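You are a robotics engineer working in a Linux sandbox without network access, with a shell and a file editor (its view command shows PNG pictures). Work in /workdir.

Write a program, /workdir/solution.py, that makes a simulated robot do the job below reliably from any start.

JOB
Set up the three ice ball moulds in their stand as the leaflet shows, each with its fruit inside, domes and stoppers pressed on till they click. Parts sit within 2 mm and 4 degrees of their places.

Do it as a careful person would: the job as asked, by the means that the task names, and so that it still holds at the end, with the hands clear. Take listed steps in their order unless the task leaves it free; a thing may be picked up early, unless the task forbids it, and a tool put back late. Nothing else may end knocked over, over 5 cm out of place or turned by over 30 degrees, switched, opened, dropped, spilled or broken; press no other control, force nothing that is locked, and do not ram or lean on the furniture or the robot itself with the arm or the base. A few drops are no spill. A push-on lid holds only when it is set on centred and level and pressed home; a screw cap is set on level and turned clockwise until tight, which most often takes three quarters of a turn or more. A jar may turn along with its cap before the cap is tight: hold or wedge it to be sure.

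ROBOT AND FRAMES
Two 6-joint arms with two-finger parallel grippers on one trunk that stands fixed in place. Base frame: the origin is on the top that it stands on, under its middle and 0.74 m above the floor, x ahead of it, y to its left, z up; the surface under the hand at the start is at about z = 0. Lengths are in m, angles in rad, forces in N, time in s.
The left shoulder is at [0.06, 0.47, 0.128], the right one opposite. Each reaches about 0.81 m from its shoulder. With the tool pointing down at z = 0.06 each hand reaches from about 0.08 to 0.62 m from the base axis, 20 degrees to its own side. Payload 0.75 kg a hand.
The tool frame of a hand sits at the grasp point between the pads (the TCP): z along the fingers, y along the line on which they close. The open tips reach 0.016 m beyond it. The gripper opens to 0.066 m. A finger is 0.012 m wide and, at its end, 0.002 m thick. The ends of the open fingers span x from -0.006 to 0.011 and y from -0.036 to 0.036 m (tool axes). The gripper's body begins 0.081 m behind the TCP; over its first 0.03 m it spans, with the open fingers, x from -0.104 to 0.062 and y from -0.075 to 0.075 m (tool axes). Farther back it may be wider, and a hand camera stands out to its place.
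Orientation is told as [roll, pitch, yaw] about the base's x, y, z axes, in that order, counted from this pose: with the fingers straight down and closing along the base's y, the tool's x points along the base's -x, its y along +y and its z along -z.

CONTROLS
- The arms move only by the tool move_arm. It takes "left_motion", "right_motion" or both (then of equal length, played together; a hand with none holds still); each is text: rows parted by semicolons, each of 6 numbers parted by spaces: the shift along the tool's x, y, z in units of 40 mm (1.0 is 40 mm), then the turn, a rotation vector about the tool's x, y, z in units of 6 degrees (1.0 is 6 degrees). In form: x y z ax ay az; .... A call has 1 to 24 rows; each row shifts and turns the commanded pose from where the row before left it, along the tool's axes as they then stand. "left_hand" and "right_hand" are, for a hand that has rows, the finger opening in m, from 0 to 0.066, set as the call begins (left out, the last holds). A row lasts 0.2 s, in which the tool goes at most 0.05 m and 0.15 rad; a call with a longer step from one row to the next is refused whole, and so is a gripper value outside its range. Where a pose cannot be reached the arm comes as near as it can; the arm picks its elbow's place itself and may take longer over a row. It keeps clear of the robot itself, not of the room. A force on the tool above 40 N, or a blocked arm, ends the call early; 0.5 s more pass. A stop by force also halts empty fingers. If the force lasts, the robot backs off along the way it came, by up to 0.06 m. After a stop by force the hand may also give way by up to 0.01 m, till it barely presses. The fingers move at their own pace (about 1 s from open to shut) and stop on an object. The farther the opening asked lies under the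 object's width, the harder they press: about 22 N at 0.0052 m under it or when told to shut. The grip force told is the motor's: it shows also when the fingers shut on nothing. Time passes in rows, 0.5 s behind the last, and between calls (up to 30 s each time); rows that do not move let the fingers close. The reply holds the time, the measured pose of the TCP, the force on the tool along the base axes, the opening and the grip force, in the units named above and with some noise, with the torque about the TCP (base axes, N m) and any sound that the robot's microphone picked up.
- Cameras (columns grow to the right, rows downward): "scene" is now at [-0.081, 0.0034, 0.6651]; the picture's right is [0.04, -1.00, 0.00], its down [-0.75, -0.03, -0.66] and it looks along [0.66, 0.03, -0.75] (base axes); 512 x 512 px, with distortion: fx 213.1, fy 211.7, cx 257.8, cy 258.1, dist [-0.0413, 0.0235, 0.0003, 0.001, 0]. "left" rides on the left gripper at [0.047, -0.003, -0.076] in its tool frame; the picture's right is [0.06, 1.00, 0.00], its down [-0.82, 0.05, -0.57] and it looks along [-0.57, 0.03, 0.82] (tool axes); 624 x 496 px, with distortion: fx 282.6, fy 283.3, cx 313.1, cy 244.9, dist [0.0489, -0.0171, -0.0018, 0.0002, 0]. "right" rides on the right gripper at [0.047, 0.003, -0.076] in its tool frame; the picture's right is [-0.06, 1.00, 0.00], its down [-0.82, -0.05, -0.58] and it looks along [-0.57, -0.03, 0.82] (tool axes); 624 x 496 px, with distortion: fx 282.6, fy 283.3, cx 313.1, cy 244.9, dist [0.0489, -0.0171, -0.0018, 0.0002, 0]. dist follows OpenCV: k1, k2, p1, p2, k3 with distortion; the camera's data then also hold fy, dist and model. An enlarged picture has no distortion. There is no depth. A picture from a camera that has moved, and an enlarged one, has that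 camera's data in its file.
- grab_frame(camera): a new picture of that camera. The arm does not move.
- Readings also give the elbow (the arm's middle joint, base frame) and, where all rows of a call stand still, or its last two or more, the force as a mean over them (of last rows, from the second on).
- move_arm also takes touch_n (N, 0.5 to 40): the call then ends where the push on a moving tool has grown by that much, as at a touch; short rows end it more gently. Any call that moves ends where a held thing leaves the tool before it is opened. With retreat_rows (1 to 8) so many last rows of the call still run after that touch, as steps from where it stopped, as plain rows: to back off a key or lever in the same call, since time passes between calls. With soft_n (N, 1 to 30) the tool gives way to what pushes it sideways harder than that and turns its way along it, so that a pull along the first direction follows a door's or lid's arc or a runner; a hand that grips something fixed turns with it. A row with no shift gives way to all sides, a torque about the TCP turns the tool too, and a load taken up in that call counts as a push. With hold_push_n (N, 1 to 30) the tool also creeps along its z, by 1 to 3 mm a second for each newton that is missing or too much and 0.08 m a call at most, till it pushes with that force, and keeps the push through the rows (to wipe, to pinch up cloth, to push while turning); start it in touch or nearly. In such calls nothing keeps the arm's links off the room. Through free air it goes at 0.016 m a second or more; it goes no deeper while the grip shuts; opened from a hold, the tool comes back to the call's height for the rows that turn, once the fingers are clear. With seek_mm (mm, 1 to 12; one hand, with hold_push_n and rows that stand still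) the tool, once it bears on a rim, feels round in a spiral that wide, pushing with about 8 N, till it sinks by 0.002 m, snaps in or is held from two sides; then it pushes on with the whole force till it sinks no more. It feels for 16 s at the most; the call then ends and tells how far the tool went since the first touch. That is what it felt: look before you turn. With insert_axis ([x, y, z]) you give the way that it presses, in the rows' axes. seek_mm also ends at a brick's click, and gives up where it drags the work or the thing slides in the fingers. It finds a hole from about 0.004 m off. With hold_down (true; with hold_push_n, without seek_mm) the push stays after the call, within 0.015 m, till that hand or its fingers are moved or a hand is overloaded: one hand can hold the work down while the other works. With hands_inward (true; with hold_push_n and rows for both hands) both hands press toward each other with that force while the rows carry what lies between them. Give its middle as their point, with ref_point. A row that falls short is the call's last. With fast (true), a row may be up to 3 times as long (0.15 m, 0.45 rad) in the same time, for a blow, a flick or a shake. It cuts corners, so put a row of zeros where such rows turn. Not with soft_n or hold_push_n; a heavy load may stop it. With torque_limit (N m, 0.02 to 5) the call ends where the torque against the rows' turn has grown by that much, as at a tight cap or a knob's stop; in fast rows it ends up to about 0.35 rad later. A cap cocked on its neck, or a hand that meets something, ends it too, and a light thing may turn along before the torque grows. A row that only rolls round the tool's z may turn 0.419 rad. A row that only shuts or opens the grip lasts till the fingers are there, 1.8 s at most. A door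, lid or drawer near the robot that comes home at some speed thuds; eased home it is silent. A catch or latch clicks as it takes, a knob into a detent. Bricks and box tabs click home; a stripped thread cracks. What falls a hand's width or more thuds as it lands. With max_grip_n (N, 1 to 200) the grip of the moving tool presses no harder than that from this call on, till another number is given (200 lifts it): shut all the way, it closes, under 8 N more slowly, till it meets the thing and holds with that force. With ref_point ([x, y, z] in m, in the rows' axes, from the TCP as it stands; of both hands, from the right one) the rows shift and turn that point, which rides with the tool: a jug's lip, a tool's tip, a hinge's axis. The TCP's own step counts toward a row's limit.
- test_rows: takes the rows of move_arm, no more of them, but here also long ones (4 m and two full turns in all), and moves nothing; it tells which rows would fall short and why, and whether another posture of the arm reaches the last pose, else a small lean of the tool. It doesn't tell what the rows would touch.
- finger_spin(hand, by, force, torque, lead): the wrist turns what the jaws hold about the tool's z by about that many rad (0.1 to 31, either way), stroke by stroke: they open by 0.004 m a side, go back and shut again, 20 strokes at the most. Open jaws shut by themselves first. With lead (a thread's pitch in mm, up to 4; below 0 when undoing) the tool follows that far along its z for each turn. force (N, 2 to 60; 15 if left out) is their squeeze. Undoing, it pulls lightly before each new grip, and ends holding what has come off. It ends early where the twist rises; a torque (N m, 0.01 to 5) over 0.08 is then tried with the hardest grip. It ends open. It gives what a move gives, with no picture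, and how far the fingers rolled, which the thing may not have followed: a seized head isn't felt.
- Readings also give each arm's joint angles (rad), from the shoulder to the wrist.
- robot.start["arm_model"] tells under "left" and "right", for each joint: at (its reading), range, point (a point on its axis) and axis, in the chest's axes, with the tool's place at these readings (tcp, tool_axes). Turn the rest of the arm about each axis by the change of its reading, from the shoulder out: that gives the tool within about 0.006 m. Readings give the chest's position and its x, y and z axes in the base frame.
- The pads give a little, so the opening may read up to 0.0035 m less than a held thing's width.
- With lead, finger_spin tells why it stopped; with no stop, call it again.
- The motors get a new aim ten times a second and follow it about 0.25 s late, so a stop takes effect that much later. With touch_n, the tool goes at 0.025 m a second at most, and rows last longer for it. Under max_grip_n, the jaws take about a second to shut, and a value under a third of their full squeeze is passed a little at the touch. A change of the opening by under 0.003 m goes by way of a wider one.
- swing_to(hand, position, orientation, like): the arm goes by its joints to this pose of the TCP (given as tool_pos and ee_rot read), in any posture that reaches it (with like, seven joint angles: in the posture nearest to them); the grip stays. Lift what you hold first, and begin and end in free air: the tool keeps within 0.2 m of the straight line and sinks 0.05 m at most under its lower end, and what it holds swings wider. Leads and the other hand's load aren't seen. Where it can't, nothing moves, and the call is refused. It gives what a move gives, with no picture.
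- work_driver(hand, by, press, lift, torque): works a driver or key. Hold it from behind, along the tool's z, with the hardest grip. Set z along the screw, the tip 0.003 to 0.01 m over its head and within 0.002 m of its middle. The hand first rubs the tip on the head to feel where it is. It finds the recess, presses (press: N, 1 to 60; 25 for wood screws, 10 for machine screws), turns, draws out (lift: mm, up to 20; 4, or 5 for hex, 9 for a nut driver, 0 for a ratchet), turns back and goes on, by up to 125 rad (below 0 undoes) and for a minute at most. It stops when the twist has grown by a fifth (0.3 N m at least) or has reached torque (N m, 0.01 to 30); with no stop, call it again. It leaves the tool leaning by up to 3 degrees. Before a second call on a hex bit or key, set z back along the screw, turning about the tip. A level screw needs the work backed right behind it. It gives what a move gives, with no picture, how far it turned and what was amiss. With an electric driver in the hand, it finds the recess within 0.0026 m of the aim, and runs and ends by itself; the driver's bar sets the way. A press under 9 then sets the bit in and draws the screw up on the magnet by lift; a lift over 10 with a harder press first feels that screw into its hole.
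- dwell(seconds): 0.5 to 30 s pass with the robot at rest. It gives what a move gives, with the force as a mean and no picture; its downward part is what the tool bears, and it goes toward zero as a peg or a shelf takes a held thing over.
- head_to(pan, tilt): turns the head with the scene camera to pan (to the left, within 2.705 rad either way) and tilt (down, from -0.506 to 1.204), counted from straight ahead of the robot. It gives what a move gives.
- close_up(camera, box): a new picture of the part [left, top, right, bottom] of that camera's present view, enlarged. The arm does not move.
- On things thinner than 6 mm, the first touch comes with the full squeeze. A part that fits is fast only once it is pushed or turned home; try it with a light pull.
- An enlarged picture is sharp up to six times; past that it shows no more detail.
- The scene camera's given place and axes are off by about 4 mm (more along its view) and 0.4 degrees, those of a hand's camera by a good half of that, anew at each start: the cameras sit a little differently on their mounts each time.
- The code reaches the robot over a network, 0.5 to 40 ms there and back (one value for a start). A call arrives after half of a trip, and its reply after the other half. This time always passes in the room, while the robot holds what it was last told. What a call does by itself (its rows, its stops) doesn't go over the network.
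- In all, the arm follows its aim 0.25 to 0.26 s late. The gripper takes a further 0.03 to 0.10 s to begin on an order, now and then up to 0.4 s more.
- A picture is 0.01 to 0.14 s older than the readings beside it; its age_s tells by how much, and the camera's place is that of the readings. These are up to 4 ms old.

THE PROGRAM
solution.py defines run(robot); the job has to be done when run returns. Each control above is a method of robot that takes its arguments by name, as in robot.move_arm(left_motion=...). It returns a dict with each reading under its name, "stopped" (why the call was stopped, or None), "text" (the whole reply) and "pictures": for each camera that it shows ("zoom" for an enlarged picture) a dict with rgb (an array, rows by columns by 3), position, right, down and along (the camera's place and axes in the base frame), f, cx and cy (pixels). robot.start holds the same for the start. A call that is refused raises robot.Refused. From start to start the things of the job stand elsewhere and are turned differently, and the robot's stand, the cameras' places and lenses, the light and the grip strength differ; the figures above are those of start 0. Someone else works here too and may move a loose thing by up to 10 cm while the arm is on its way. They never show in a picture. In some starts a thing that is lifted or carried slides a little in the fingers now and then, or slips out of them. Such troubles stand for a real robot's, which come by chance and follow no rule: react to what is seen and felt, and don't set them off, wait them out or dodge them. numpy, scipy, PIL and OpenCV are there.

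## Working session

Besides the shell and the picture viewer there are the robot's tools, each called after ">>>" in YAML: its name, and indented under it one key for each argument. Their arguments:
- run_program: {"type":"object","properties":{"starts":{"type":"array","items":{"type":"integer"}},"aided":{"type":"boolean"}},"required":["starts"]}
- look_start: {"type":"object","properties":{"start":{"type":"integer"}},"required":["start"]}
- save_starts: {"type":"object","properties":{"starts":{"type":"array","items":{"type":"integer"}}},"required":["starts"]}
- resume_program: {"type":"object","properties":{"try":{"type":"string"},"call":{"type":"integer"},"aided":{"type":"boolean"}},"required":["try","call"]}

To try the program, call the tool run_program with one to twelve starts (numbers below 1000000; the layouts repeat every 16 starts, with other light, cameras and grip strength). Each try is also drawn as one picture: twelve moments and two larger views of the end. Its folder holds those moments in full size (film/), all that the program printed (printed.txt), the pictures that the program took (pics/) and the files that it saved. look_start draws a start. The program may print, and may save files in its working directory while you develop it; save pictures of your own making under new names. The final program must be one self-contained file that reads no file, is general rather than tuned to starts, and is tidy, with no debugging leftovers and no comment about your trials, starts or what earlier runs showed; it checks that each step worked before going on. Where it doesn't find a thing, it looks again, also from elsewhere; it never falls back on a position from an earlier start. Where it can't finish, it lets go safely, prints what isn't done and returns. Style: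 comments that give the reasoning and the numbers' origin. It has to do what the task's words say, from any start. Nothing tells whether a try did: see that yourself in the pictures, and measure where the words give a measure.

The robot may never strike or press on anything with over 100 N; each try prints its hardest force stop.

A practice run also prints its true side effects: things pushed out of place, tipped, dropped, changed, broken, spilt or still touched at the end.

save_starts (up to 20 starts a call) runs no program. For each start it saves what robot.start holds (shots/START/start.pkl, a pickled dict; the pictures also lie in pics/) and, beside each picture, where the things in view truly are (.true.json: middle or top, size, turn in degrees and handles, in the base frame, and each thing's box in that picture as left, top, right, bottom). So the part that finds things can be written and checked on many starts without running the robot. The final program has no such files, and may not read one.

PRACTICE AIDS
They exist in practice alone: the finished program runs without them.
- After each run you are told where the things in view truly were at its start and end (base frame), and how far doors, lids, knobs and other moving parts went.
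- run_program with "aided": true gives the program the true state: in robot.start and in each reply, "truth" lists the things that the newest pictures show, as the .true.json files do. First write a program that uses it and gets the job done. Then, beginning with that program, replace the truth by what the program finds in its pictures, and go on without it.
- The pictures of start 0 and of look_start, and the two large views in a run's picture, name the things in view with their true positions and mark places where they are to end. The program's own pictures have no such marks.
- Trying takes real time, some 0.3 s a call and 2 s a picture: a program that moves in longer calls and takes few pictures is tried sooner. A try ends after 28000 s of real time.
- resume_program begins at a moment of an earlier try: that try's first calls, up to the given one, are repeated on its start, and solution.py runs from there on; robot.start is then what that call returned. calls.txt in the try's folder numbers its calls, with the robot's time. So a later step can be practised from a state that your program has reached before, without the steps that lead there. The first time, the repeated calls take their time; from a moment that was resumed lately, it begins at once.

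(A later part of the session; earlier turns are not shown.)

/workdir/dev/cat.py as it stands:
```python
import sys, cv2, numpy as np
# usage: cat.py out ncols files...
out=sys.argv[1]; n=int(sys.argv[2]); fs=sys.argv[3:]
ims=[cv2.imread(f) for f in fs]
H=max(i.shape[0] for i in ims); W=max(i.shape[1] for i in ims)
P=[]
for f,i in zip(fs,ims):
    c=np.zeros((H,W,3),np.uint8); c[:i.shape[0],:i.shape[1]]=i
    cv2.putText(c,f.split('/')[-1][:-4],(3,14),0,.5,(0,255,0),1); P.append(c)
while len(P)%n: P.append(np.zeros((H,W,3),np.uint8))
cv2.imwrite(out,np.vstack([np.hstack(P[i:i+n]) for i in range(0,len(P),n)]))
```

View /workdir/start0/pics/000_scene.png

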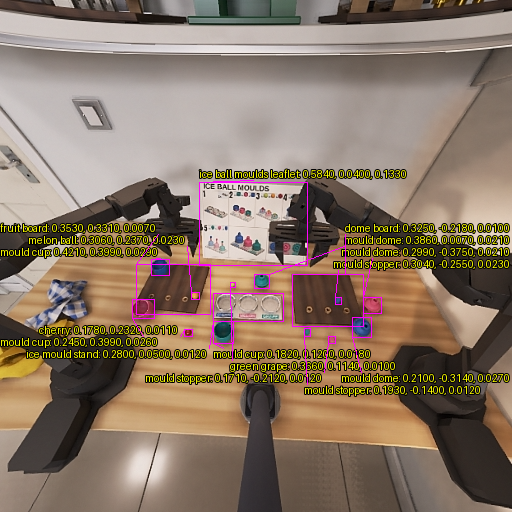

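```bash
cd /workdir; ls runs/004_start0 runs/004_start0/pics | head -60; ls view; python3 - <<'E'
import json,glob
t=json.load(open(glob.glob('/workdir/shots/0/pics/*scene.true.json')[0]))
print(json.dumps(t)[:3500])
E
cat dev/g4.py; cat dev/f3.py
```

```text
runs/004_start0:
calls.txt
film
film.png
log.pkl
pics
printed.txt
solution.py

runs/004_start0/pics:
000_left.json
000_left.png
000_right.json
000_right.png
000_scene.json
000_scene.png
003_zoom.json
003_zoom.png
007_zoom.json
007_zoom.png
008_right.json
008_right.png
011_zoom.json
011_zoom.png
018_zoom.json
018_zoom.png
019_left.json
019_left.png
022_zoom.json
022_zoom.png
029_zoom.json
029_zoom.png
030_right.json
030_right.png
033_zoom.json
033_zoom.png
040_right.json
040_right.png
042_right.json
042_right.png
044_right.json
044_right.png
045_zoom.json
045_zoom.png
049_left.json
049_left.png
050_zoom.json
050_zoom.png
051_zoom.json
051_zoom.png
052_zoom.json
052_zoom.png
a.png
b.png
g_cup.png
g_dome.png
g_stop.png
m0.png
m1.png
{"time_s": 0.0, "things": [{"name": "mould cup", "centre": [0.421, 0.399, 0.029], "size": [0.057, 0.057, 0.036], "yaw": -146.0, "tilt": 0, "foot_top_z": [0.011, 0.047], "box": [151, 259, 169, 275]}, {"name": "cherry", "centre": [0.178, 0.232, 0.011], "size": [0.022, 0.022, 0.022], "yaw": -111.0, "tilt": 0, "foot_top_z": [0.0, 0.022], "box": [184, 329, 192, 336]}, {"name": "mould cup", "centre": [0.245, 0.399, 0.026], "size": [0.057, 0.057, 0.036], "yaw": -146.0, "tilt": 21, "foot_top_z": [-0.005, 0.057], "box": [132, 299, 154, 318]}, {"name": "melon ball", "centre": [0.306, 0.237, 0.023], "size": [0.024, 0.024, 0.024], "yaw": 162.0, "tilt": 0, "foot_top_z": [0.011, 0.035], "box": [191, 292, 199, 299]}, {"name": "mould cup", "centre": [0.182, 0.12, 0.018], "size": [0.057, 0.057, 0.036], "yaw":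 166.0, "tilt": 0, "foot_top_z": [0.0, 0.036], "box": [213, 321, 233, 343]}, {"name": "green grape", "centre": [0.366, 0.114, 0.01], "size": [0.02, 0.02, 0.02], "yaw": -134.0, "tilt": 0, "foot_top_z": [0.0, 0.02], "box": [230, 282, 235, 287]}, {"name": "mould dome", "centre": [0.21, -0.314, 0.027], "size": [0.057, 0.057, 0.041], "yaw": -20.0, "tilt": 17, "foot_top_z": [-0.004, 0.058], "box": [352, 317, 371, 337]}, {"name": "mould stopper", "centre": [0.304, -0.255, 0.023], "size": [0.018, 0.018, 0.023], "yaw": 77.0, "tilt": 0, "foot_top_z": [0.011, 0.034], "box": [335, 297, 341, 304]}, {"name": "mould dome", "centre": [0.299, -0.375, 0.021], "size": [0.057, 0.057, 0.041], "yaw": -9.0, "tilt": 0, "foot_top_z": [0.0, 0.041], "box": [363, 297, 381, 313]}, {"name": "mould stopper", "centre": [0.171, -0.212, 0.012], "size": [0.018, 0.018, 0.023], "yaw": -44.0, "tilt": 0, "foot_top_z": [0.0, 0.023], "box": [328, 336, 335, 343]}, {"name": "mould dome", "centre": [0.386, 0.007, 0.021], "size": [0.057, 0.057, 0.041], "yaw": 32.0, "tilt": 0, "foot_top_z": [0.0, 0.041], "box": [254, 274, 269, 288]}, {"name": "mould stopper", "centre": [0.193, -0.14, 0.012], "size": [0.018, 0.018, 0.023], "yaw": 128.0, "tilt": 0, "foot_top_z": [0.0, 0.023], "box": [304, 328, 310, 336]}, {"name": "fruit board", "centre": [0.353, 0.331, 0.007], "size": [0.222, 0.2, 0.014], "yaw": -93.0, "tilt": 0, "foot_top_z": [0.0, 0.014], "box": [136, 264, 210, 314]}, {"name": "ice mould stand", "centre": [0.28, 0.05, 0.012], "size": [0.232, 0.094, 0.024], "yaw": -90.0, "tilt": 0, "foot_top_z": [0.0, 0.024], "box": [213, 293, 283, 321]}, {"name": "dome board", "centre": [0.325, -0.218, 0.01], "size": [0.222, 0.2, 0.02], "yaw": -90.0, "tilt": 0, "foot_top_z": [0.0, 0.02], "box": [292, 274, 363, 326]}, {"name": "ice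 ball moulds leaflet", "centre": [0.584, 0.04, 0.133], "size": [0.42, 0.193, 0.265], "yaw": -93.0, "tilt": 0, "foot_top_z": [0.0, 0.265], "box": [199, 182, 307, 265]}]}
from geo import *
import sys
from scipy.sparse import lil_matrix
R0=np.diag([-1.,1,-1])
names='zp cx pitch ro ri lx0 lx1 lh'.split()
def model(a):
    zp,cx,pitch,ro,ri,lx0,lx1,lh=a; P=[];T=[];N=[];K=[]
    ph=np.arange(48)*2*np.pi/48; c,s=np.cos(ph),np.sin(ph); o=0*c
    for k in(1,0,-1):
        y=k*pitch
        for kind,r,z in((0,ro,24),(1,ri,23)):
            P.append(np.c_[cx+r*c,y+r*s,z+o]);T.append(np.c_[-s,c,o]);N.append(np.c_[c,s,o]*(1 if kind==0 else -1));K+=[kind]*48
        t=np.linspace(-.93,.93,16);o2=0*t
        for x in(lx0,lx1): P.append(np.c_[x+o2,y+t*lh,zp+o2]);T.append(np.c_[o2,o2+1,o2]);N.append(np.c_[o2,o2,o2]);K+=[2]*16
        t=np.linspace(.15,.85,6);o2=0*t
        for sg in(1,-1): P.append(np.c_[lx0+t*(lx1-lx0),y+sg*lh+o2,zp+o2]);T.append(np.c_[o2+1,o2,o2]);N.append(np.c_[o2,o2,o2]);K+=[2]*6
    return np.vstack(P),np.vstack(T),np.vstack(N),np.array(K)
def fingers(im):
    return cv2.dilate((cv2.morphologyEx((im.max(2)<85).astype(np.uint8),cv2.MORPH_OPEN,np.ones((7,7)))),np.ones((9,9)))
def labels(im):
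    h=cv2.cvtColor(im,cv2.COLOR_RGB2HSV_FULL); H=h[...,0]*360./256; S=h[...,1]; V=h[...,2]
    return [((abs((H-c+180)%360-180)<22)&(S>60)&(V>90)).astype(np.uint8) for c in(220,340,172)]
def meas(pic,R,t,a,w):
    P,T,N,K=model(a); cam=-R.T@t; Pc=P@R.T+t
    u=proj(pic,Pc); d=proj(pic,(P+.1*T)@R.T+t)-u; n=np.c_[-d[:,1],d[:,0]]; n/=np.linalg.norm(n,axis=1)[:,None]
    v=cam-P; v/=np.linalg.norm(v,axis=1)[:,None]
    H,W=pic['rgb'].shape[:2]
    ok=(Pc[:,2]>20)&(np.abs(Pc[:,:2]).max(1)<1.2*Pc[:,2])&(u[:,0]>4)&(u[:,0]<W-5)&(u[:,1]>4)&(u[:,1]<H-5)&((K==2)|((N*v).sum(1)>.12))
    Q=P+v*((24-P[:,2])/v[:,2])[:,None]
    for k in(1,0,-1): ok&=(K!=2)|(np.hypot(Q[:,0]-a[1],Q[:,1]-k*a[2])>a[3]+1)
    ok[ok]&=pic['fm'][u[ok,1].astype(int),u[ok,0].astype(int)]==0
    I=np.nonzero(ok)[0]; off,g=search(pic['f32'],u[I],n[I],w,10)
    return I[g],(u[I]+n[I]*off[:,None])[g],n[I][g]
def upd(R,t,y): return R@Ro.from_rotvec(y[:3]).as_matrix(),t+y[3:]
def fit(pic,R,t,a,ws):
    P=model(a)[0]
    for w in ws:
        I,q,n=meas(pic,R,t,a,w)
        if len(I)<40: return R,t,9,0
        def res(y):
            R1,t1=upd(R,t,y); return np.r_[((proj(pic,P[I]@R1.T+t1)-q)*n).sum(1),y[:3]*20,y[3:]*.1]
        s=least_squares(res,np.zeros(6),loss='cauchy',f_scale=w/4,x_scale=[.01]*3+[1]*3); R,t=upd(R,t,s.x)
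    return R,t,np.median(abs(s.fun)),(abs(s.fun)<.6).sum()
def init(pic,S,a):
    M=camM(pic); R=M; t=M@(S-pic['position']*1000); ms=labels(pic['rgb']); P,T,N,K=model(a); best=None
    dts=[cv2.distanceTransform(1-cv2.morphologyEx(cv2.morphologyEx(m,cv2.MORPH_CLOSE,np.ones((9,9))),cv2.MORPH_GRADIENT,np.ones((2,2))),cv2.DIST_L2,3) for m in ms]
    PL=P[K==2].reshape(3,-1,3); H,W=dts[0].shape; C=[]
    for dx in range(-16,17,2):
      for dy in range(-16,17,2):
        for dz in(-8,-4,0,4,8):
            t1=t+M@[dx,dy,dz]; c=0
            for k in range(3):
                u=np.round(proj(pic,PL[k]@R.T+t1)).astype(int); ok=(u[:,0]>=0)&(u[:,0]<W)&(u[:,1]>=0)&(u[:,1]<H)
                c+=np.maximum(0,8-dts[k][u[ok,1],u[ok,0]]).sum()
            C.append((c,t1))
    return R,max(C,key=lambda x:x[0])[1]
if __name__=='__main__':
    a=np.array([10,5,76,32.5,29.5,-44,-30,28.]); V=[]
    for run,S in(('005_start5',[280,50,0]),('005_start6',[180,50,0])):
        for i,tag,pic,x in pics(run):
            if tag=='table': continue
            pic['fm']=fingers(pic['rgb']); pic['f32']=pic['rgb'].astype(np.float32)
            R,t=init(pic,np.array(S),a); R,t,e,n=fit(pic,R,t,a,(6,5,4,3,2,2)); V.append([run,i,tag,pic,x,np.array(S),R,t,e,n])
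    for it in range(4):
        G=[v for v in V if v[9]>110 and v[8]<.6][::2]; D=[meas(v[3],v[6],v[7],a,2) for v in G]
        def res(x):
            P=model(x[:8])[0]; out=[[(x[2]-76)*100]]
            for j,(v,(I,q,n)) in enumerate(zip(G,D)):
                R,t=upd(v[6],v[7],x[8+6*j:][:6]); out.append(((proj(v[3],P[I]@R.T+t)-q)*n).sum(1))
            return np.r_[np.concatenate(out),(x[5]+x[6]+74)*100]
        s=least_squares(res,np.r_[a,np.zeros(6*len(G))],loss='cauchy',f_scale=.4,x_scale='jac',max_nfev=12); a=s.x[:8]; print(dict(zip(names,a.round(2))),len(G),np.median(abs(s.fun)))
        for v in V: v[6],v[7],v[8],v[9]=fit(v[3],v[6],v[7],a,(3,2,2))
    out=[]
    for run,i,tag,pic,x,S,R,t,e,n in V:
        C=-R.T@t+S; dR=Ro.from_matrix(R.T@camM(pic)).as_rotvec(degrees=True)
        print(run[-1],i,tag,round(e,2),n,(C-pic['position']*1000).round(1),dR.round(2))
        out.append(dict(run=run,i=i,tag=tag,e=e,n=n,C=C/1000,M=R,pic={k:v for k,v in pic.items() if k not in('rgb','f32','fm')},x=x))
    pickle.dump(out,open('cal1.pkl','wb'))
from geo import *
R0=np.diag([-1.,1,-1])
MNT={'left':([46.9,-2.7,-74.7],[28.07,26.46,-83.66]),'right':([46.8,2.8,-76.1],[26.89,28.55,-90.23])}
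def unproj(p,u):
    K=np.array([[p['f'],0,p['cx']],[0,p['fy'],p['cy']],[0,0,1]]); x=cv2.undistortPoints(np.array(u,float)[:,None],K,p['dist'])[:,0]; return np.c_[x,np.ones(len(x))]
V=[]
for i,tag,p,x in pics('008_start0'):
    if tag=='fing':
        h='left' if len(V)%2==0 else 'right'; V.append((0,h,p,[66,30,0][len(V)//2]))
V=V[:4]
for st in range(1,56):
    s=pickle.load(open(f'../shots/{st}/start.pkl','rb'))
    for h in('left','right'): V.append((st,h,s['pictures'][h],66))
p=V[0][2]; C,rv=MNT['left']; M=Ro.from_rotvec(rv,degrees=True).as_matrix()
d=unproj(p,[(226,178),(229,202),(125,456),(55,219),(222,178)])@M
Q=np.array([C+d[k]*(yy-C[1])/d[k,1] for k,yy in enumerate([-33,-33,-33,-55,-34.5])]); print(Q.round(1))
# params: A(x,z) B(x,z) Cx(at z=-45) ; E(x,y at z=16) D(x,y at z=-30)
def model(a,w):
    A=np.array([7.5,0,16]);B=np.array([a[2],0,16]);Cc=np.array([a[4],a[1],-40]);E=np.array([a[5],a[6],16]);D=np.array([a[7],a[8],-15])
    P=[];T=[]
    for sg in(-1,1):
        for p0,p1,t in((A,B,np.linspace(.2,.8,8)),(B,Cc,np.linspace(.05,.9,25)),(E,D,np.linspace(.05,.9,25))):
            X=p0+(p1-p0)*t[:,None]+[0,w/2,0]; P.append(X*[1,sg,1]); T.append(np.tile((p1-p0)*[1,sg,1]/np.linalg.norm(p1-p0),(len(t),1)))
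    return np.vstack(P),np.vstack(T)
tt=(-15-Q[4,2])/(Q[3,2]-Q[4,2]); D=Q[4]+(Q[3]-Q[4])*tt; tt=(-40-Q[1,2])/(Q[2,2]-Q[1,2])
a=np.array([7.5,16,-2.5,16,-11.7,7.4,3,15.5,9.8]); print(a.round(1))
C0=np.array(MNT['left'][0])+[1,-.7,-3]
pl=[]
for (u,w) in (([(222,178),(55,219)],66),([(275,181),(141,225)],30)):
    d=unproj(p,u)@M; n=np.cross(d[0],d[1]); pl.append((n,n@(C0+[0,w/2,0])))
for z in(16,-15):
    print(z,np.linalg.solve([pl[0][0],pl[1][0],[0,0,1]],[pl[0][1],pl[1][1],z]).round(1))
    x=np.linalg.solve([pl[0][0],pl[1][0],[0,0,1]],[pl[0][1],pl[1][1],z])
    a[5 if z>0 else 7]=x[0]; a[6 if z>0 else 8]=-x[1]
keys=sorted({(v[0],v[1]) for v in V}); off={k:np.zeros(6) for k in keys}
def cam(h,y): C,rv=MNT[h]; return np.array(C)+y[:3],Ro.from_rotvec(y[3:],degrees=True).as_matrix()@Ro.from_rotvec(rv,degrees=True).as_matrix()
def meas(v,w):
    st,h,p,op=v; P,T=model(a,op); C,M=cam(h,off[st,h]); u=proj(p,(P-C)@M.T); d=proj(p,(P+.1*T-C)@M.T)-u; n=np.c_[-d[:,1],d[:,0]]; n/=np.linalg.norm(n,axis=1)[:,None]
    g=np.log(p['rgb'].astype(np.float32)+20)*80
    o,ok=search(g,u,n,w,30); q=u+n*o[:,None]; G=g.mean(2); smp=lambda z:map_coordinates(G,[z[:,1],z[:,0]],order=1,mode='nearest'); ok&=np.minimum(smp(q+2*n),smp(q-2*n))<np.log(100)*80; ok&=(op>60)|(u[:,1]<215)|(np.arange(len(u))%58<33); ok&=(u[:,0]>8)&(u[:,0]<616); return np.nonzero(ok)[0],(u+n*o[:,None])[ok],n[ok]
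def r1(v,D,a,y): I,q,n=D; C,M=cam(v[1],y); return ((proj(v[2],(model(a,v[3])[0][I]-C)@M.T)-q)*n).sum(1)
PR=np.array([.1,.1,.1,2,2,2])
for it,w in enumerate((20,14,10,6,4,3,2,2)):
    DD=[meas(v,w) for v in V]
    for k in keys:
        J=[j for j,v in enumerate(V) if v[:2]==k]
        off[k]=least_squares(lambda y:np.concatenate([r1(V[j],DD[j],a,y) for j in J]+[y*PR]),off[k],loss='cauchy',f_scale=w/4).x
    if it>=3:
        from scipy.sparse import lil_matrix
        def res(x): return np.concatenate([r1(v,D,x[:9],x[9+6*keys.index(v[:2]):][:6]) for v,D in zip(V,DD)]+[(x[9:].reshape(-1,6)*PR).ravel()])
        nr=sum(len(D[0]) for D in DD); Sp=lil_matrix((nr+6*len(keys),9+6*len(keys))); Sp[:nr,:9]=1; r=0
        for v,D in zip(V,DD): k=9+6*keys.index(v[:2]); Sp[r:r+len(D[0]),k:k+6]=1; r+=len(D[0])
        for k in range(6*len(keys)): Sp[nr+k,9+k]=1
        s=least_squares(res,np.r_[a,np.concatenate([off[k] for k in keys])],jac_sparsity=Sp,loss='soft_l1',f_scale=.3,x_scale='jac',max_nfev=60); a=s.x[:9]
        for j,k in enumerate(keys): off[k]=s.x[9+6*j:][:6]
        print(a.round(2),np.median(abs(s.fun)))
for h in MNT:
    O=np.array([off[k] for k in keys if k[1]==h]); print(h,O.mean(0).round(2),O.std(0).round(2),abs(O).max(0).round(1))
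print([ (k,off[k].round(1).tolist()) for k in keys if k[0] in(0,5,6)])

for v,D in zip(V,DD):
    r=r1(v,D,a,off[v[:2]])
    if (abs(r)<.5).sum()<70: print(v[:2],v[3],(abs(r)<.5).sum(),off[v[:2]].round(1))
```

```bash
cd /workdir; python3 dev/cat.py view/a.png 3 runs/004_start0/pics/{008_right,019_left,030_right,042_right,044_right,049_left}.png; ls runs/005_start5/pics | grep png | tr '\n' ' '; python3 dev/cat.py view/b.png 3 $(ls runs/005_start5/pics/*left.png | sed -n '2p;5p;9p') $(ls runs/005_start6/pics/*right.png | sed -n '2p;5p;9p')
```

```text
000_left.png 000_right.png 000_scene.png 003_zoom.png 004_zoom.png 009_right.png 012_right.png 015_right.png 019_right.png 022_right.png 025_right.png 028_right.png 030_right.png 032_right.png 035_right.png 037_right.png 039_right.png 042_right.png 044_right.png 046_right.png 049_right.png 051_right.png 053_right.png 055_right.png 058_right.png 064_left.png 067_left.png 070_left.png 073_left.png 077_left.png 080_left.png 082_left.png 085_left.png 087_left.png 090_left.png 092_left.png 095_left.png 097_left.png 099_left.png 102_left.png 104_left.png 106_left.png 109_left.png 111_left.png 114_left.png 
```

View /workdir/view/a.png

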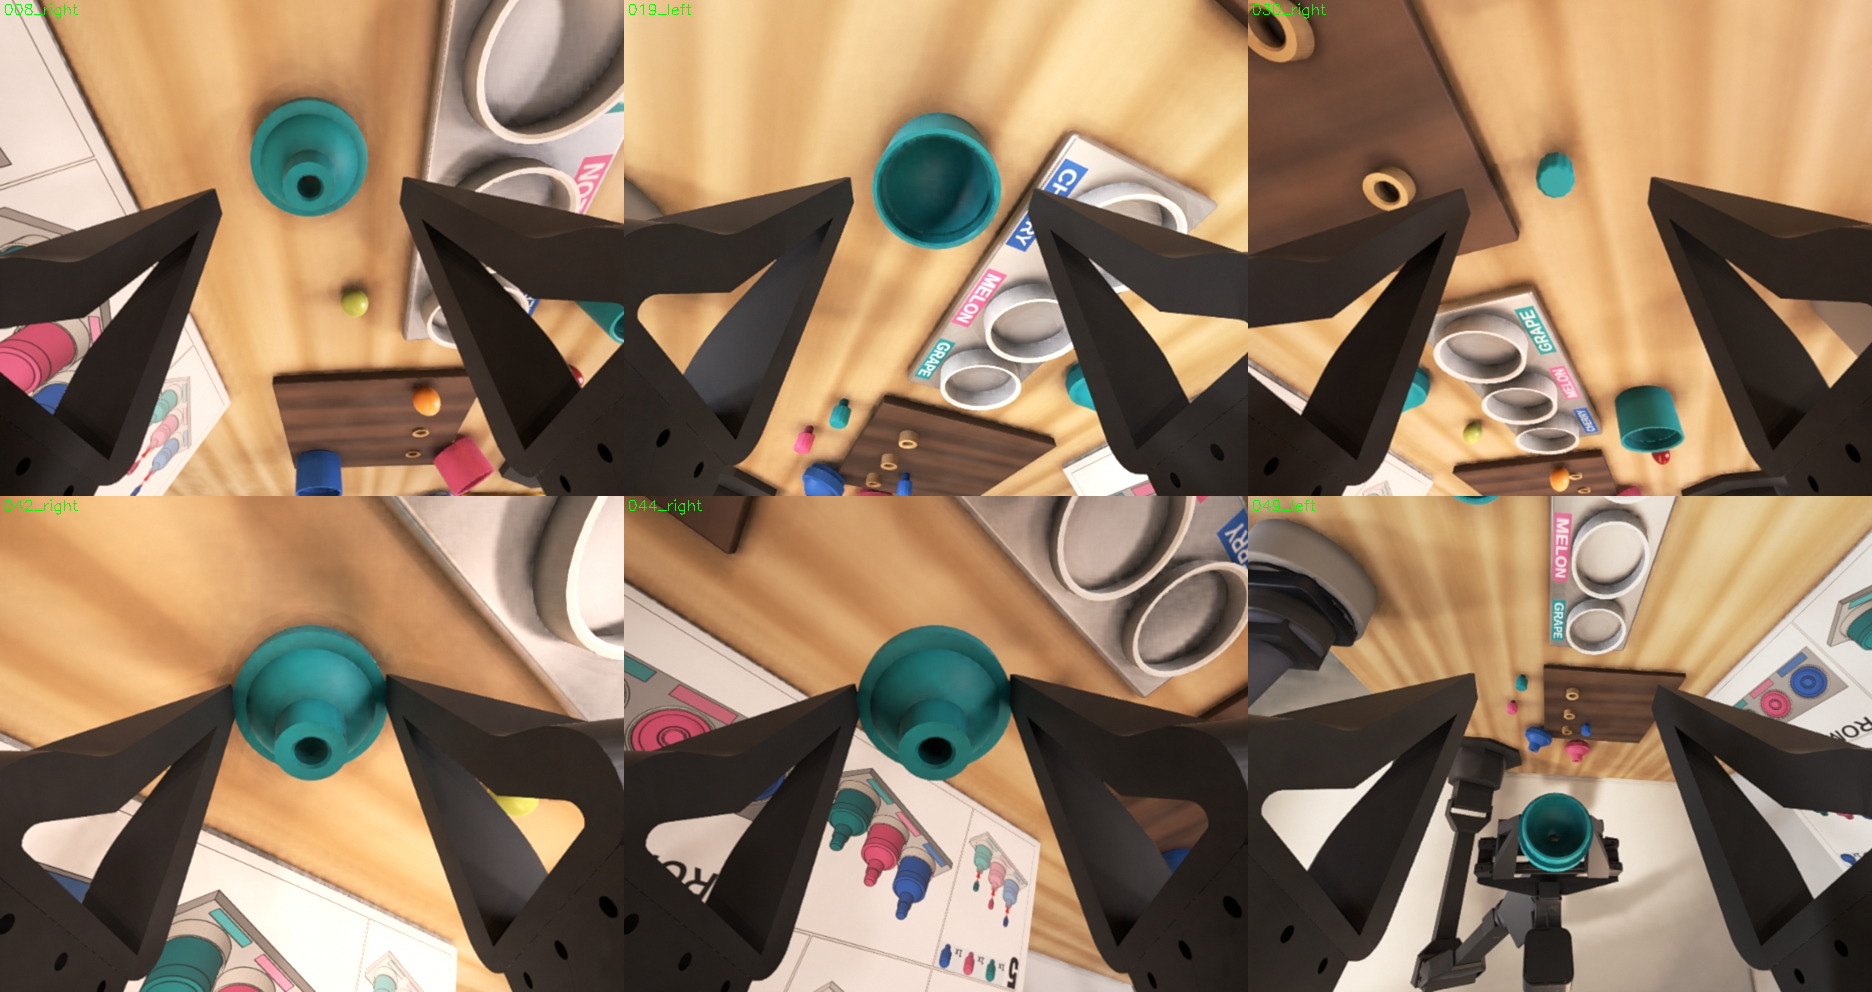

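View /workdir/view/b.png

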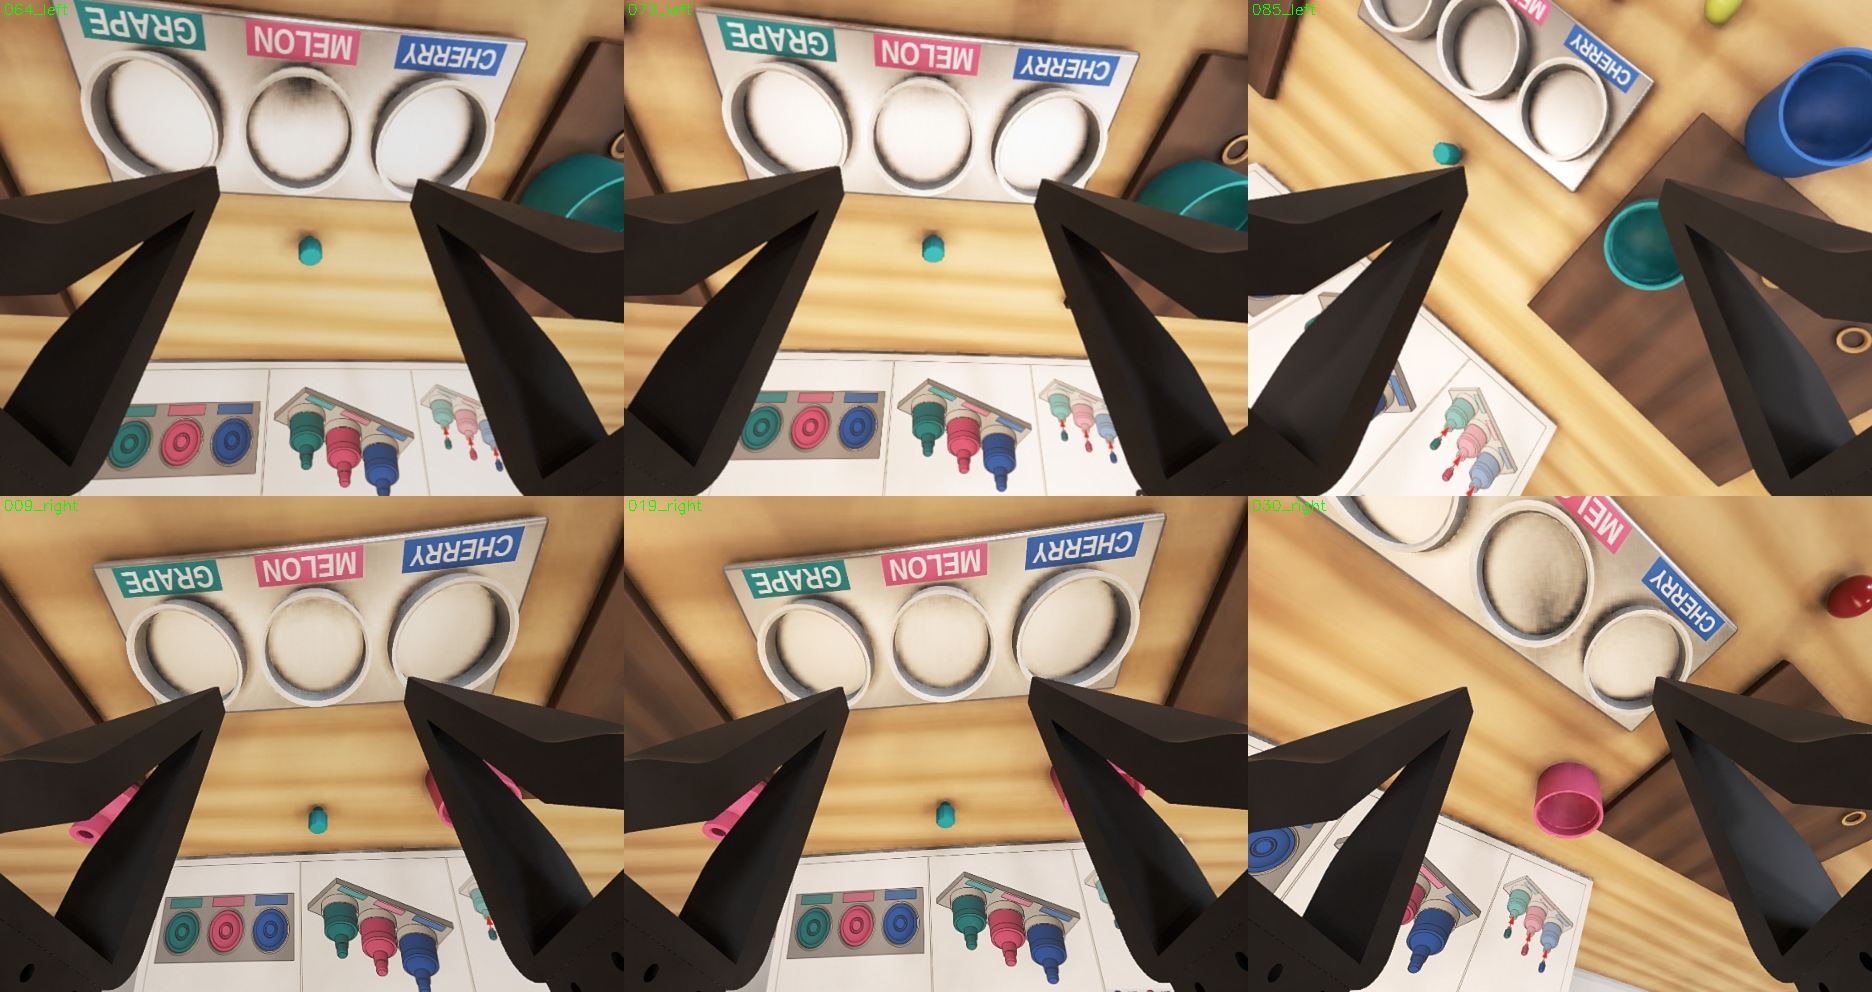

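```bash
cd /workdir; python3 - <<'E'
import pickle,numpy as np
L=pickle.load(open('runs/008_start0/log.pkl','rb'))
for l in L:
    if l[0] in('swing_to','test_rows'): print(l[1],[k for k in l[2] if k not in('truth',)]); print(l[2]['text'][:900]); 
    if l[0]=='swing_to': break
s=L[0][2]; print(s.keys()); print(s['arm_model']['left']); print({k:v for k,v in s['pictures']['scene'].items() if k!='rgb'})
for l in L:
    if l[0]=='close_up': print(l[1],{k:(v if k!='rgb' else v.shape) for k,v in l[2]['pictures']['zoom'].items()})
E
python3 - <<'E'
import json,glob,numpy as np
for st in range(16):
    T=json.load(open(glob.glob(f'/workdir/shots/{st}/pics/*scene.true.json')[0]))['things']
    P=[t for t in T if t['name'] not in('fruit board','dome board','ice mould stand','ice ball moulds leaflet')]
    g=[(round(1000*(np.linalg.norm(np.subtract(a['centre'],b['centre'])[:2])-a['size'][0]/2-b['size'][0]/2)),a['name'][-5:],b['name'][-5:]) for i,a in enumerate(P) for b in P[:i]]
    S=[t for t in T if t['name']=='ice mould stand'][0]
    gs=[(round(1000*(np.linalg.norm(np.maximum(abs(np.subtract(a['centre'],S['centre'])[:2])-[.047,.116],0))-a['size'][0]/2)),a['name'][-5:]) for a in P]
    print(st,len(P),sorted(g)[:3],sorted(gs)[:2],S['centre'][:2],S['yaw'],[(t['name'][-5:],t['tilt']) for t in P if t['tilt']>3 and 'mould' in t['name']])
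E
```

```text
{'left_motion': '0 0 1 0 0 0;-20 0 0 0 0 0'} ['stopped', 'text', 'left hand would fall short', 'pictures']
left hand would fall short: row 2 (row 2: the arm is stretched; short by 0.508 m and 0.0 rad; no clear posture reaches the last pose from here)
{'hand': 'left', 'position': [0.3, 0.1, 0.15], 'orientation': [0, 0, 0]} ['stopped', 'text', 'time', 'left_tool_pos', 'left_ee_rot', 'left_ft_force', 'left_moment', 'left_gripper_width', 'left_gripper_force', 'left_joint angles', 'left_elbow', 'right_tool_pos', 'right_ee_rot', 'right_ft_force', 'right_moment', 'right_gripper_width', 'right_gripper_force', 'right_joint angles', 'right_elbow', 'chest position', 'chest axes', 'head pan, tilt', 'pictures']
time: 13.5
left_tool_pos: [0.2972, 0.1044, 0.1434]
left_ee_rot: [0.018, 0.014, -0.002]
left_ft_force: [-1.6, 3.7, -0.2]
left_moment: [0.08, 0.11, -0.02]
left_gripper_width: 0.0659
left_gripper_force: 0.0
left_joint angles: [0.995, 0.298, 0.0, 1.454, 0.002, 1.412, 0.991]
left_elbow: [0.1431, 0.3497, 0.3955]
right_tool_pos: [0.3302, -0.3003, 0.1975]
right_ee_rot: [0.007, 0.009, 0.002]
right_ft_force: [2.4, 0.3, -1.0]
right_moment: [0.02, -0.01, 0.01]
right_gripper_width: 0.0656
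right_gripper_force: 0.1
right_joint angles: [0.555, -0.124, 0.0, 1.813, 0.01, 1.456, 0.552]
right_elbow: [0.0797, -0.4593, 0.4328]
chest position: [-0.0001, 0.0, 0.128]
chest axes: [[1.0, 0.0, 0.0], [0.0, 1.0, 0.0], [0.0, 0.0, 1.0]]
head pan, tilt: [0.042, 0.848]
dict_keys(['stopped', 'text', 'time', 'left_tool_pos', 'left_ee_rot', 'left_ft_force', 'left_moment', 'left_gripper_width', 'left_gripper_force', 'left_joint angles', 'left_elbow', 'right_tool_pos', 'right_ee_rot', 'right_ft_force', 'right_moment', 'right_gripper_width', 'right_gripper_force', 'right_joint angles', 'right_elbow', 'chest position', 'chest axes', 'head pan, tilt', 'pictures', 'arm_model'])
{'at': [0.68295, 0.01833, 0.0, 1.60413, 0.00017, 1.53449, 0.67946], 'range': [[-3.05433, 3.05433], [-1.81514, 1.22173], [0.0, 0.0], [0.03491, 3.10669], [-3.05433, 3.05433], [-1.8326, 2.19911], [-3.05433, 3.05433]], 'point': [[0.06, 0.47, -0.048], [0.06, 0.47, 0.0], [0.06, 0.47, 0.0], [0.1104, 0.429, 0.2989], [0.2654, 0.3029, 0.2886], [0.3428, 0.2399, 0.2834], [0.3416, 0.2409, 0.1787]], 'axis': [[0.0, 0.0, -1.0], [0.6311, 0.7757, 0.0], [0.0, 0.0, 0.0], [0.6311, 0.7757, 0.0], [-0.7747, 0.6302, 0.0517], [0.6311, 0.7757, -0.0001], [0.0121, -0.0096, 0.9999]], 'slides': [False, False, False, False, False, False, False], 'tcp': [0.3405, 0.2418, 0.0837], 'tool_axes': [[-0.9999, 0.0026, 0.0113], [0.0027, 1.0, 0.0096], [-0.0113, 0.0096, -0.9999]]}
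{'position': array([-0.081 ,  0.0034,  0.6651]), 'right': array([ 0.042 , -0.9991,  0.    ]), 'down': array([-0.7495, -0.0315, -0.6612]), 'along': array([ 0.6606,  0.0278, -0.7502]), 'f': 213.1, 'cx': 257.8, 'cy': 258.1, 'fy': 211.7, 'dist': array([-0.0413,  0.0235,  0.0003,  0.001 ,  0.    ]), 'model': 'radial', 'age_s': 0.018}
{'camera': 'left', 'box': [162, 50, 462, 290]} {'position': array([0.1618, 0.1624, 0.2484]), 'right': array([0.918 , 0.3965, 0.002 ]), 'down': array([ 0.3317, -0.7706,  0.5443]), 'along': array([ 0.2173, -0.4989, -0.839 ]), 'f': 595.3, 'cx': 314.2, 'cy': 401.1, 'age_s': 0.033, 'rgb': (497, 624, 3)}
{'camera': 'left', 'box': [262, 120, 366, 203]} {'position': array([0.1618, 0.1624, 0.2485]), 'right': array([0.918 , 0.3965, 0.002 ]), 'down': array([ 0.3317, -0.7707,  0.5442]), 'along': array([ 0.2173, -0.4988, -0.8391]), 'f': 1700.6, 'cx': 306.6, 'cy': 744.5, 'age_s': 0.016, 'rgb': (497, 624, 3)}
{'camera': 'left', 'box': [262, 220, 366, 303]} {'position': array([0.1618, 0.1624, 0.2486]), 'right': array([0.918 , 0.3965, 0.002 ]), 'down': array([ 0.3317, -0.7707,  0.5441]), 'along': array([ 0.2173, -0.4988, -0.8391]), 'f': 1697.1, 'cx': 306.7, 'cy': 148.7, 'age_s': 0.023, 'rgb': (497, 624, 3)}
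{'camera': 'scene', 'box': [232, 248, 278, 295]} {'position': array([-0.081 ,  0.0034,  0.6651]), 'right': array([ 0.042 , -0.9991,  0.    ]), 'down': array([-0.7495, -0.0315, -0.6612]), 'along': array([ 0.6606,  0.0278, -0.7502]), 'f': 2303.4, 'cx': 286.2, 'cy': 109.6, 'age_s': 0.048, 'rgb': (512, 512, 3)}
{'camera': 'scene', 'box': [149, 201, 287, 340]} {'position': array([-0.081 ,  0.0034,  0.6651]), 'right': array([ 0.042 , -0.9991,  0.    ]), 'down': array([-0.7495, -0.0315, -0.6612]), 'along': array([ 0.6606,  0.0278, -0.7502]), 'f': 769.1, 'cx': 402.3, 'cy': 210.2, 'age_s': 0.022, 'rgb': (512, 512, 3)}
{'camera': 'scene', 'box': [307, 214, 429, 336]} {'position': array([-0.081 ,  0.0034,  0.6651]), 'right': array([ 0.042 , -0.9991,  0.    ]), 'down': array([-0.7495, -0.0315, -0.6612]), 'along': array([ 0.6606,  0.0278, -0.7502]), 'f': 874.4, 'cx': -201.8, 'cy': 185.1, 'age_s': 0.047, 'rgb': (512, 512, 3)}
{'camera': 'scene', 'box': [307, 214, 429, 336]} {'position': array([-0.081 ,  0.0034,  0.6651]), 'right': array([ 0.042 , -0.9991,  0.    ]), 'down': array([-0.7495, -0.0315, -0.6612]), 'along': array([ 0.6606,  0.0278, -0.7502]), 'f': 874.4, 'cx': -201.8, 'cy': 185.1, 'age_s': 0.017, 'rgb': (512, 512, 3)}
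{'camera': 'scene', 'box': [307, 214, 429, 336]} {'position': array([-0.081 ,  0.0034,  0.6651]), 'right': array([ 0.042 , -0.9991,  0.    ]), 'down': array([-0.7495, -0.0315, -0.6612]), 'along': array([ 0.6606,  0.0278, -0.7502]), 'f': 874.4, 'cx': -201.8, 'cy': 185.1, 'age_s': 0.022, 'rgb': (512, 512, 3)}
{'camera': 'scene', 'box': [307, 214, 429, 336]} {'position': array([-0.081 ,  0.0034,  0.6651]), 'right': array([ 0.042 , -0.9991,  0.    ]), 'down': array([-0.7495, -0.0315, -0.6612]), 'along': array([ 0.6606,  0.0278, -0.7502]), 'f': 874.4, 'cx': -201.8, 'cy': 185.1, 'age_s': 0.049, 'rgb': (512, 512, 3)}
0 12 [(51, ' dome', ' dome'), (57, 'opper', 'opper'), (70, ' dome', 'grape')] [(23, 'd cup'), (29, 'grape')] [0.28, 0.05] -90.0 [('d cup', 21), (' dome', 17)]
1 12 [(31, 'opper', 'd cup'), (35, ' dome', 'd cup'), (53, ' dome', 'd cup')] [(31, 'd cup'), (38, 'opper')] [0.28, 0.05] -90.0 []
2 12 [(33, ' dome', ' dome'), (36, 'grape', 'd cup'), (39, ' ball', 'herry')] [(22, ' dome'), (44, 'd cup')] [0.28, 0.05] -90.0 [('d cup', 18), ('opper', 90)]
3 12 [(37, 'd cup', 'd cup'), (56, ' dome', 'opper'), (65, 'grape', ' ball')] [(24, 'opper'), (38, ' dome')] [0.23, 0.05] -90.0 []
4 12 [(49, 'grape', 'd cup'), (82, ' ball', 'd cup'), (84, ' dome', 'opper')] [(22, 'd cup'), (52, 'herry')] [0.28, 0.05] -90.0 [('d cup', 23), (' dome', 14), (' dome', 23), (' dome', 27)]
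5 12 [(47, 'grape', ' ball'), (48, 'grape', 'd cup'), (53, 'd cup', 'd cup')] [(19, ' ball'), (30, 'opper')] [0.28, 0.05] -90.0 [('d cup', 13), (' dome', 23)]
6 12 [(32, 'grape', ' ball'), (39, ' ball', 'd cup'), (41, ' dome', 'opper')] [(45, 'herry'), (50, 'd cup')] [0.18, 0.05] -90.0 [(' dome', 23)]
7 12 [(18, 'opper', ' dome'), (39, ' dome', ' dome'), (50, 'herry', 'd cup')] [(35, 'opper'), (44, 'd cup')] [0.28, 0.05] -90.0 [('d cup', 14), ('opper', 90)]
8 12 [(35, 'opper', ' dome'), (39, 'opper', 'grape'), (42, 'opper', ' dome')] [(40, ' dome'), (49, 'opper')] [0.28, 0.05] -90.0 [(' dome', 20), ('opper', 180)]
9 12 [(60, ' dome', 'opper'), (65, 'opper', ' dome'), (68, 'grape', 'd cup')] [(42, 'd cup'), (47, 'herry')] [0.28, 0.05] -90.0 [('d cup', 14), (' dome', 20), (' dome', 15), (' dome', 17)]
10 12 [(32, ' dome', 'opper'), (56, 'opper', ' dome'), (59, 'opper', ' dome')] [(58, 'herry'), (60, 'opper')] [0.23, 0.05] -90.0 [('d cup', 13)]
11 12 [(41, 'grape', 'd cup'), (47, ' dome', 'opper'), (61, 'opper', ' dome')] [(4, ' ball'), (39, ' dome')] [0.23, 0.05] -90.0 [('d cup', 20), (' dome', 16)]
12 12 [(41, 'd cup', 'herry'), (89, 'opper', 'opper'), (95, 'd cup', 'd cup')] [(18, ' ball'), (31, ' dome')] [0.28, 0.05] -90.0 [(' dome', 14), ('opper', 90)]
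13 12 [(44, 'herry', 'd cup'), (59, 'opper', ' dome'), (65, 'grape', ' ball')] [(29, ' dome'), (34, 'd cup')] [0.28, 0.05] -90.0 [('d cup', 13), (' dome', 5), ('opper', 90)]
14 12 [(55, 'd cup', 'd cup'), (60, ' dome', 'opper'), (60, 'opper', ' dome')] [(29, 'opper'), (46, ' ball')] [0.28, 0.05] -90.0 [(' dome', 25), (' dome', 27)]
15 12 [(44, ' dome', ' dome'), (44, 'herry', 'd cup'), (47, 'grape', ' ball')] [(24, 'opper'), (26, 'd cup')] [0.28, 0.05] -90.0 []
```

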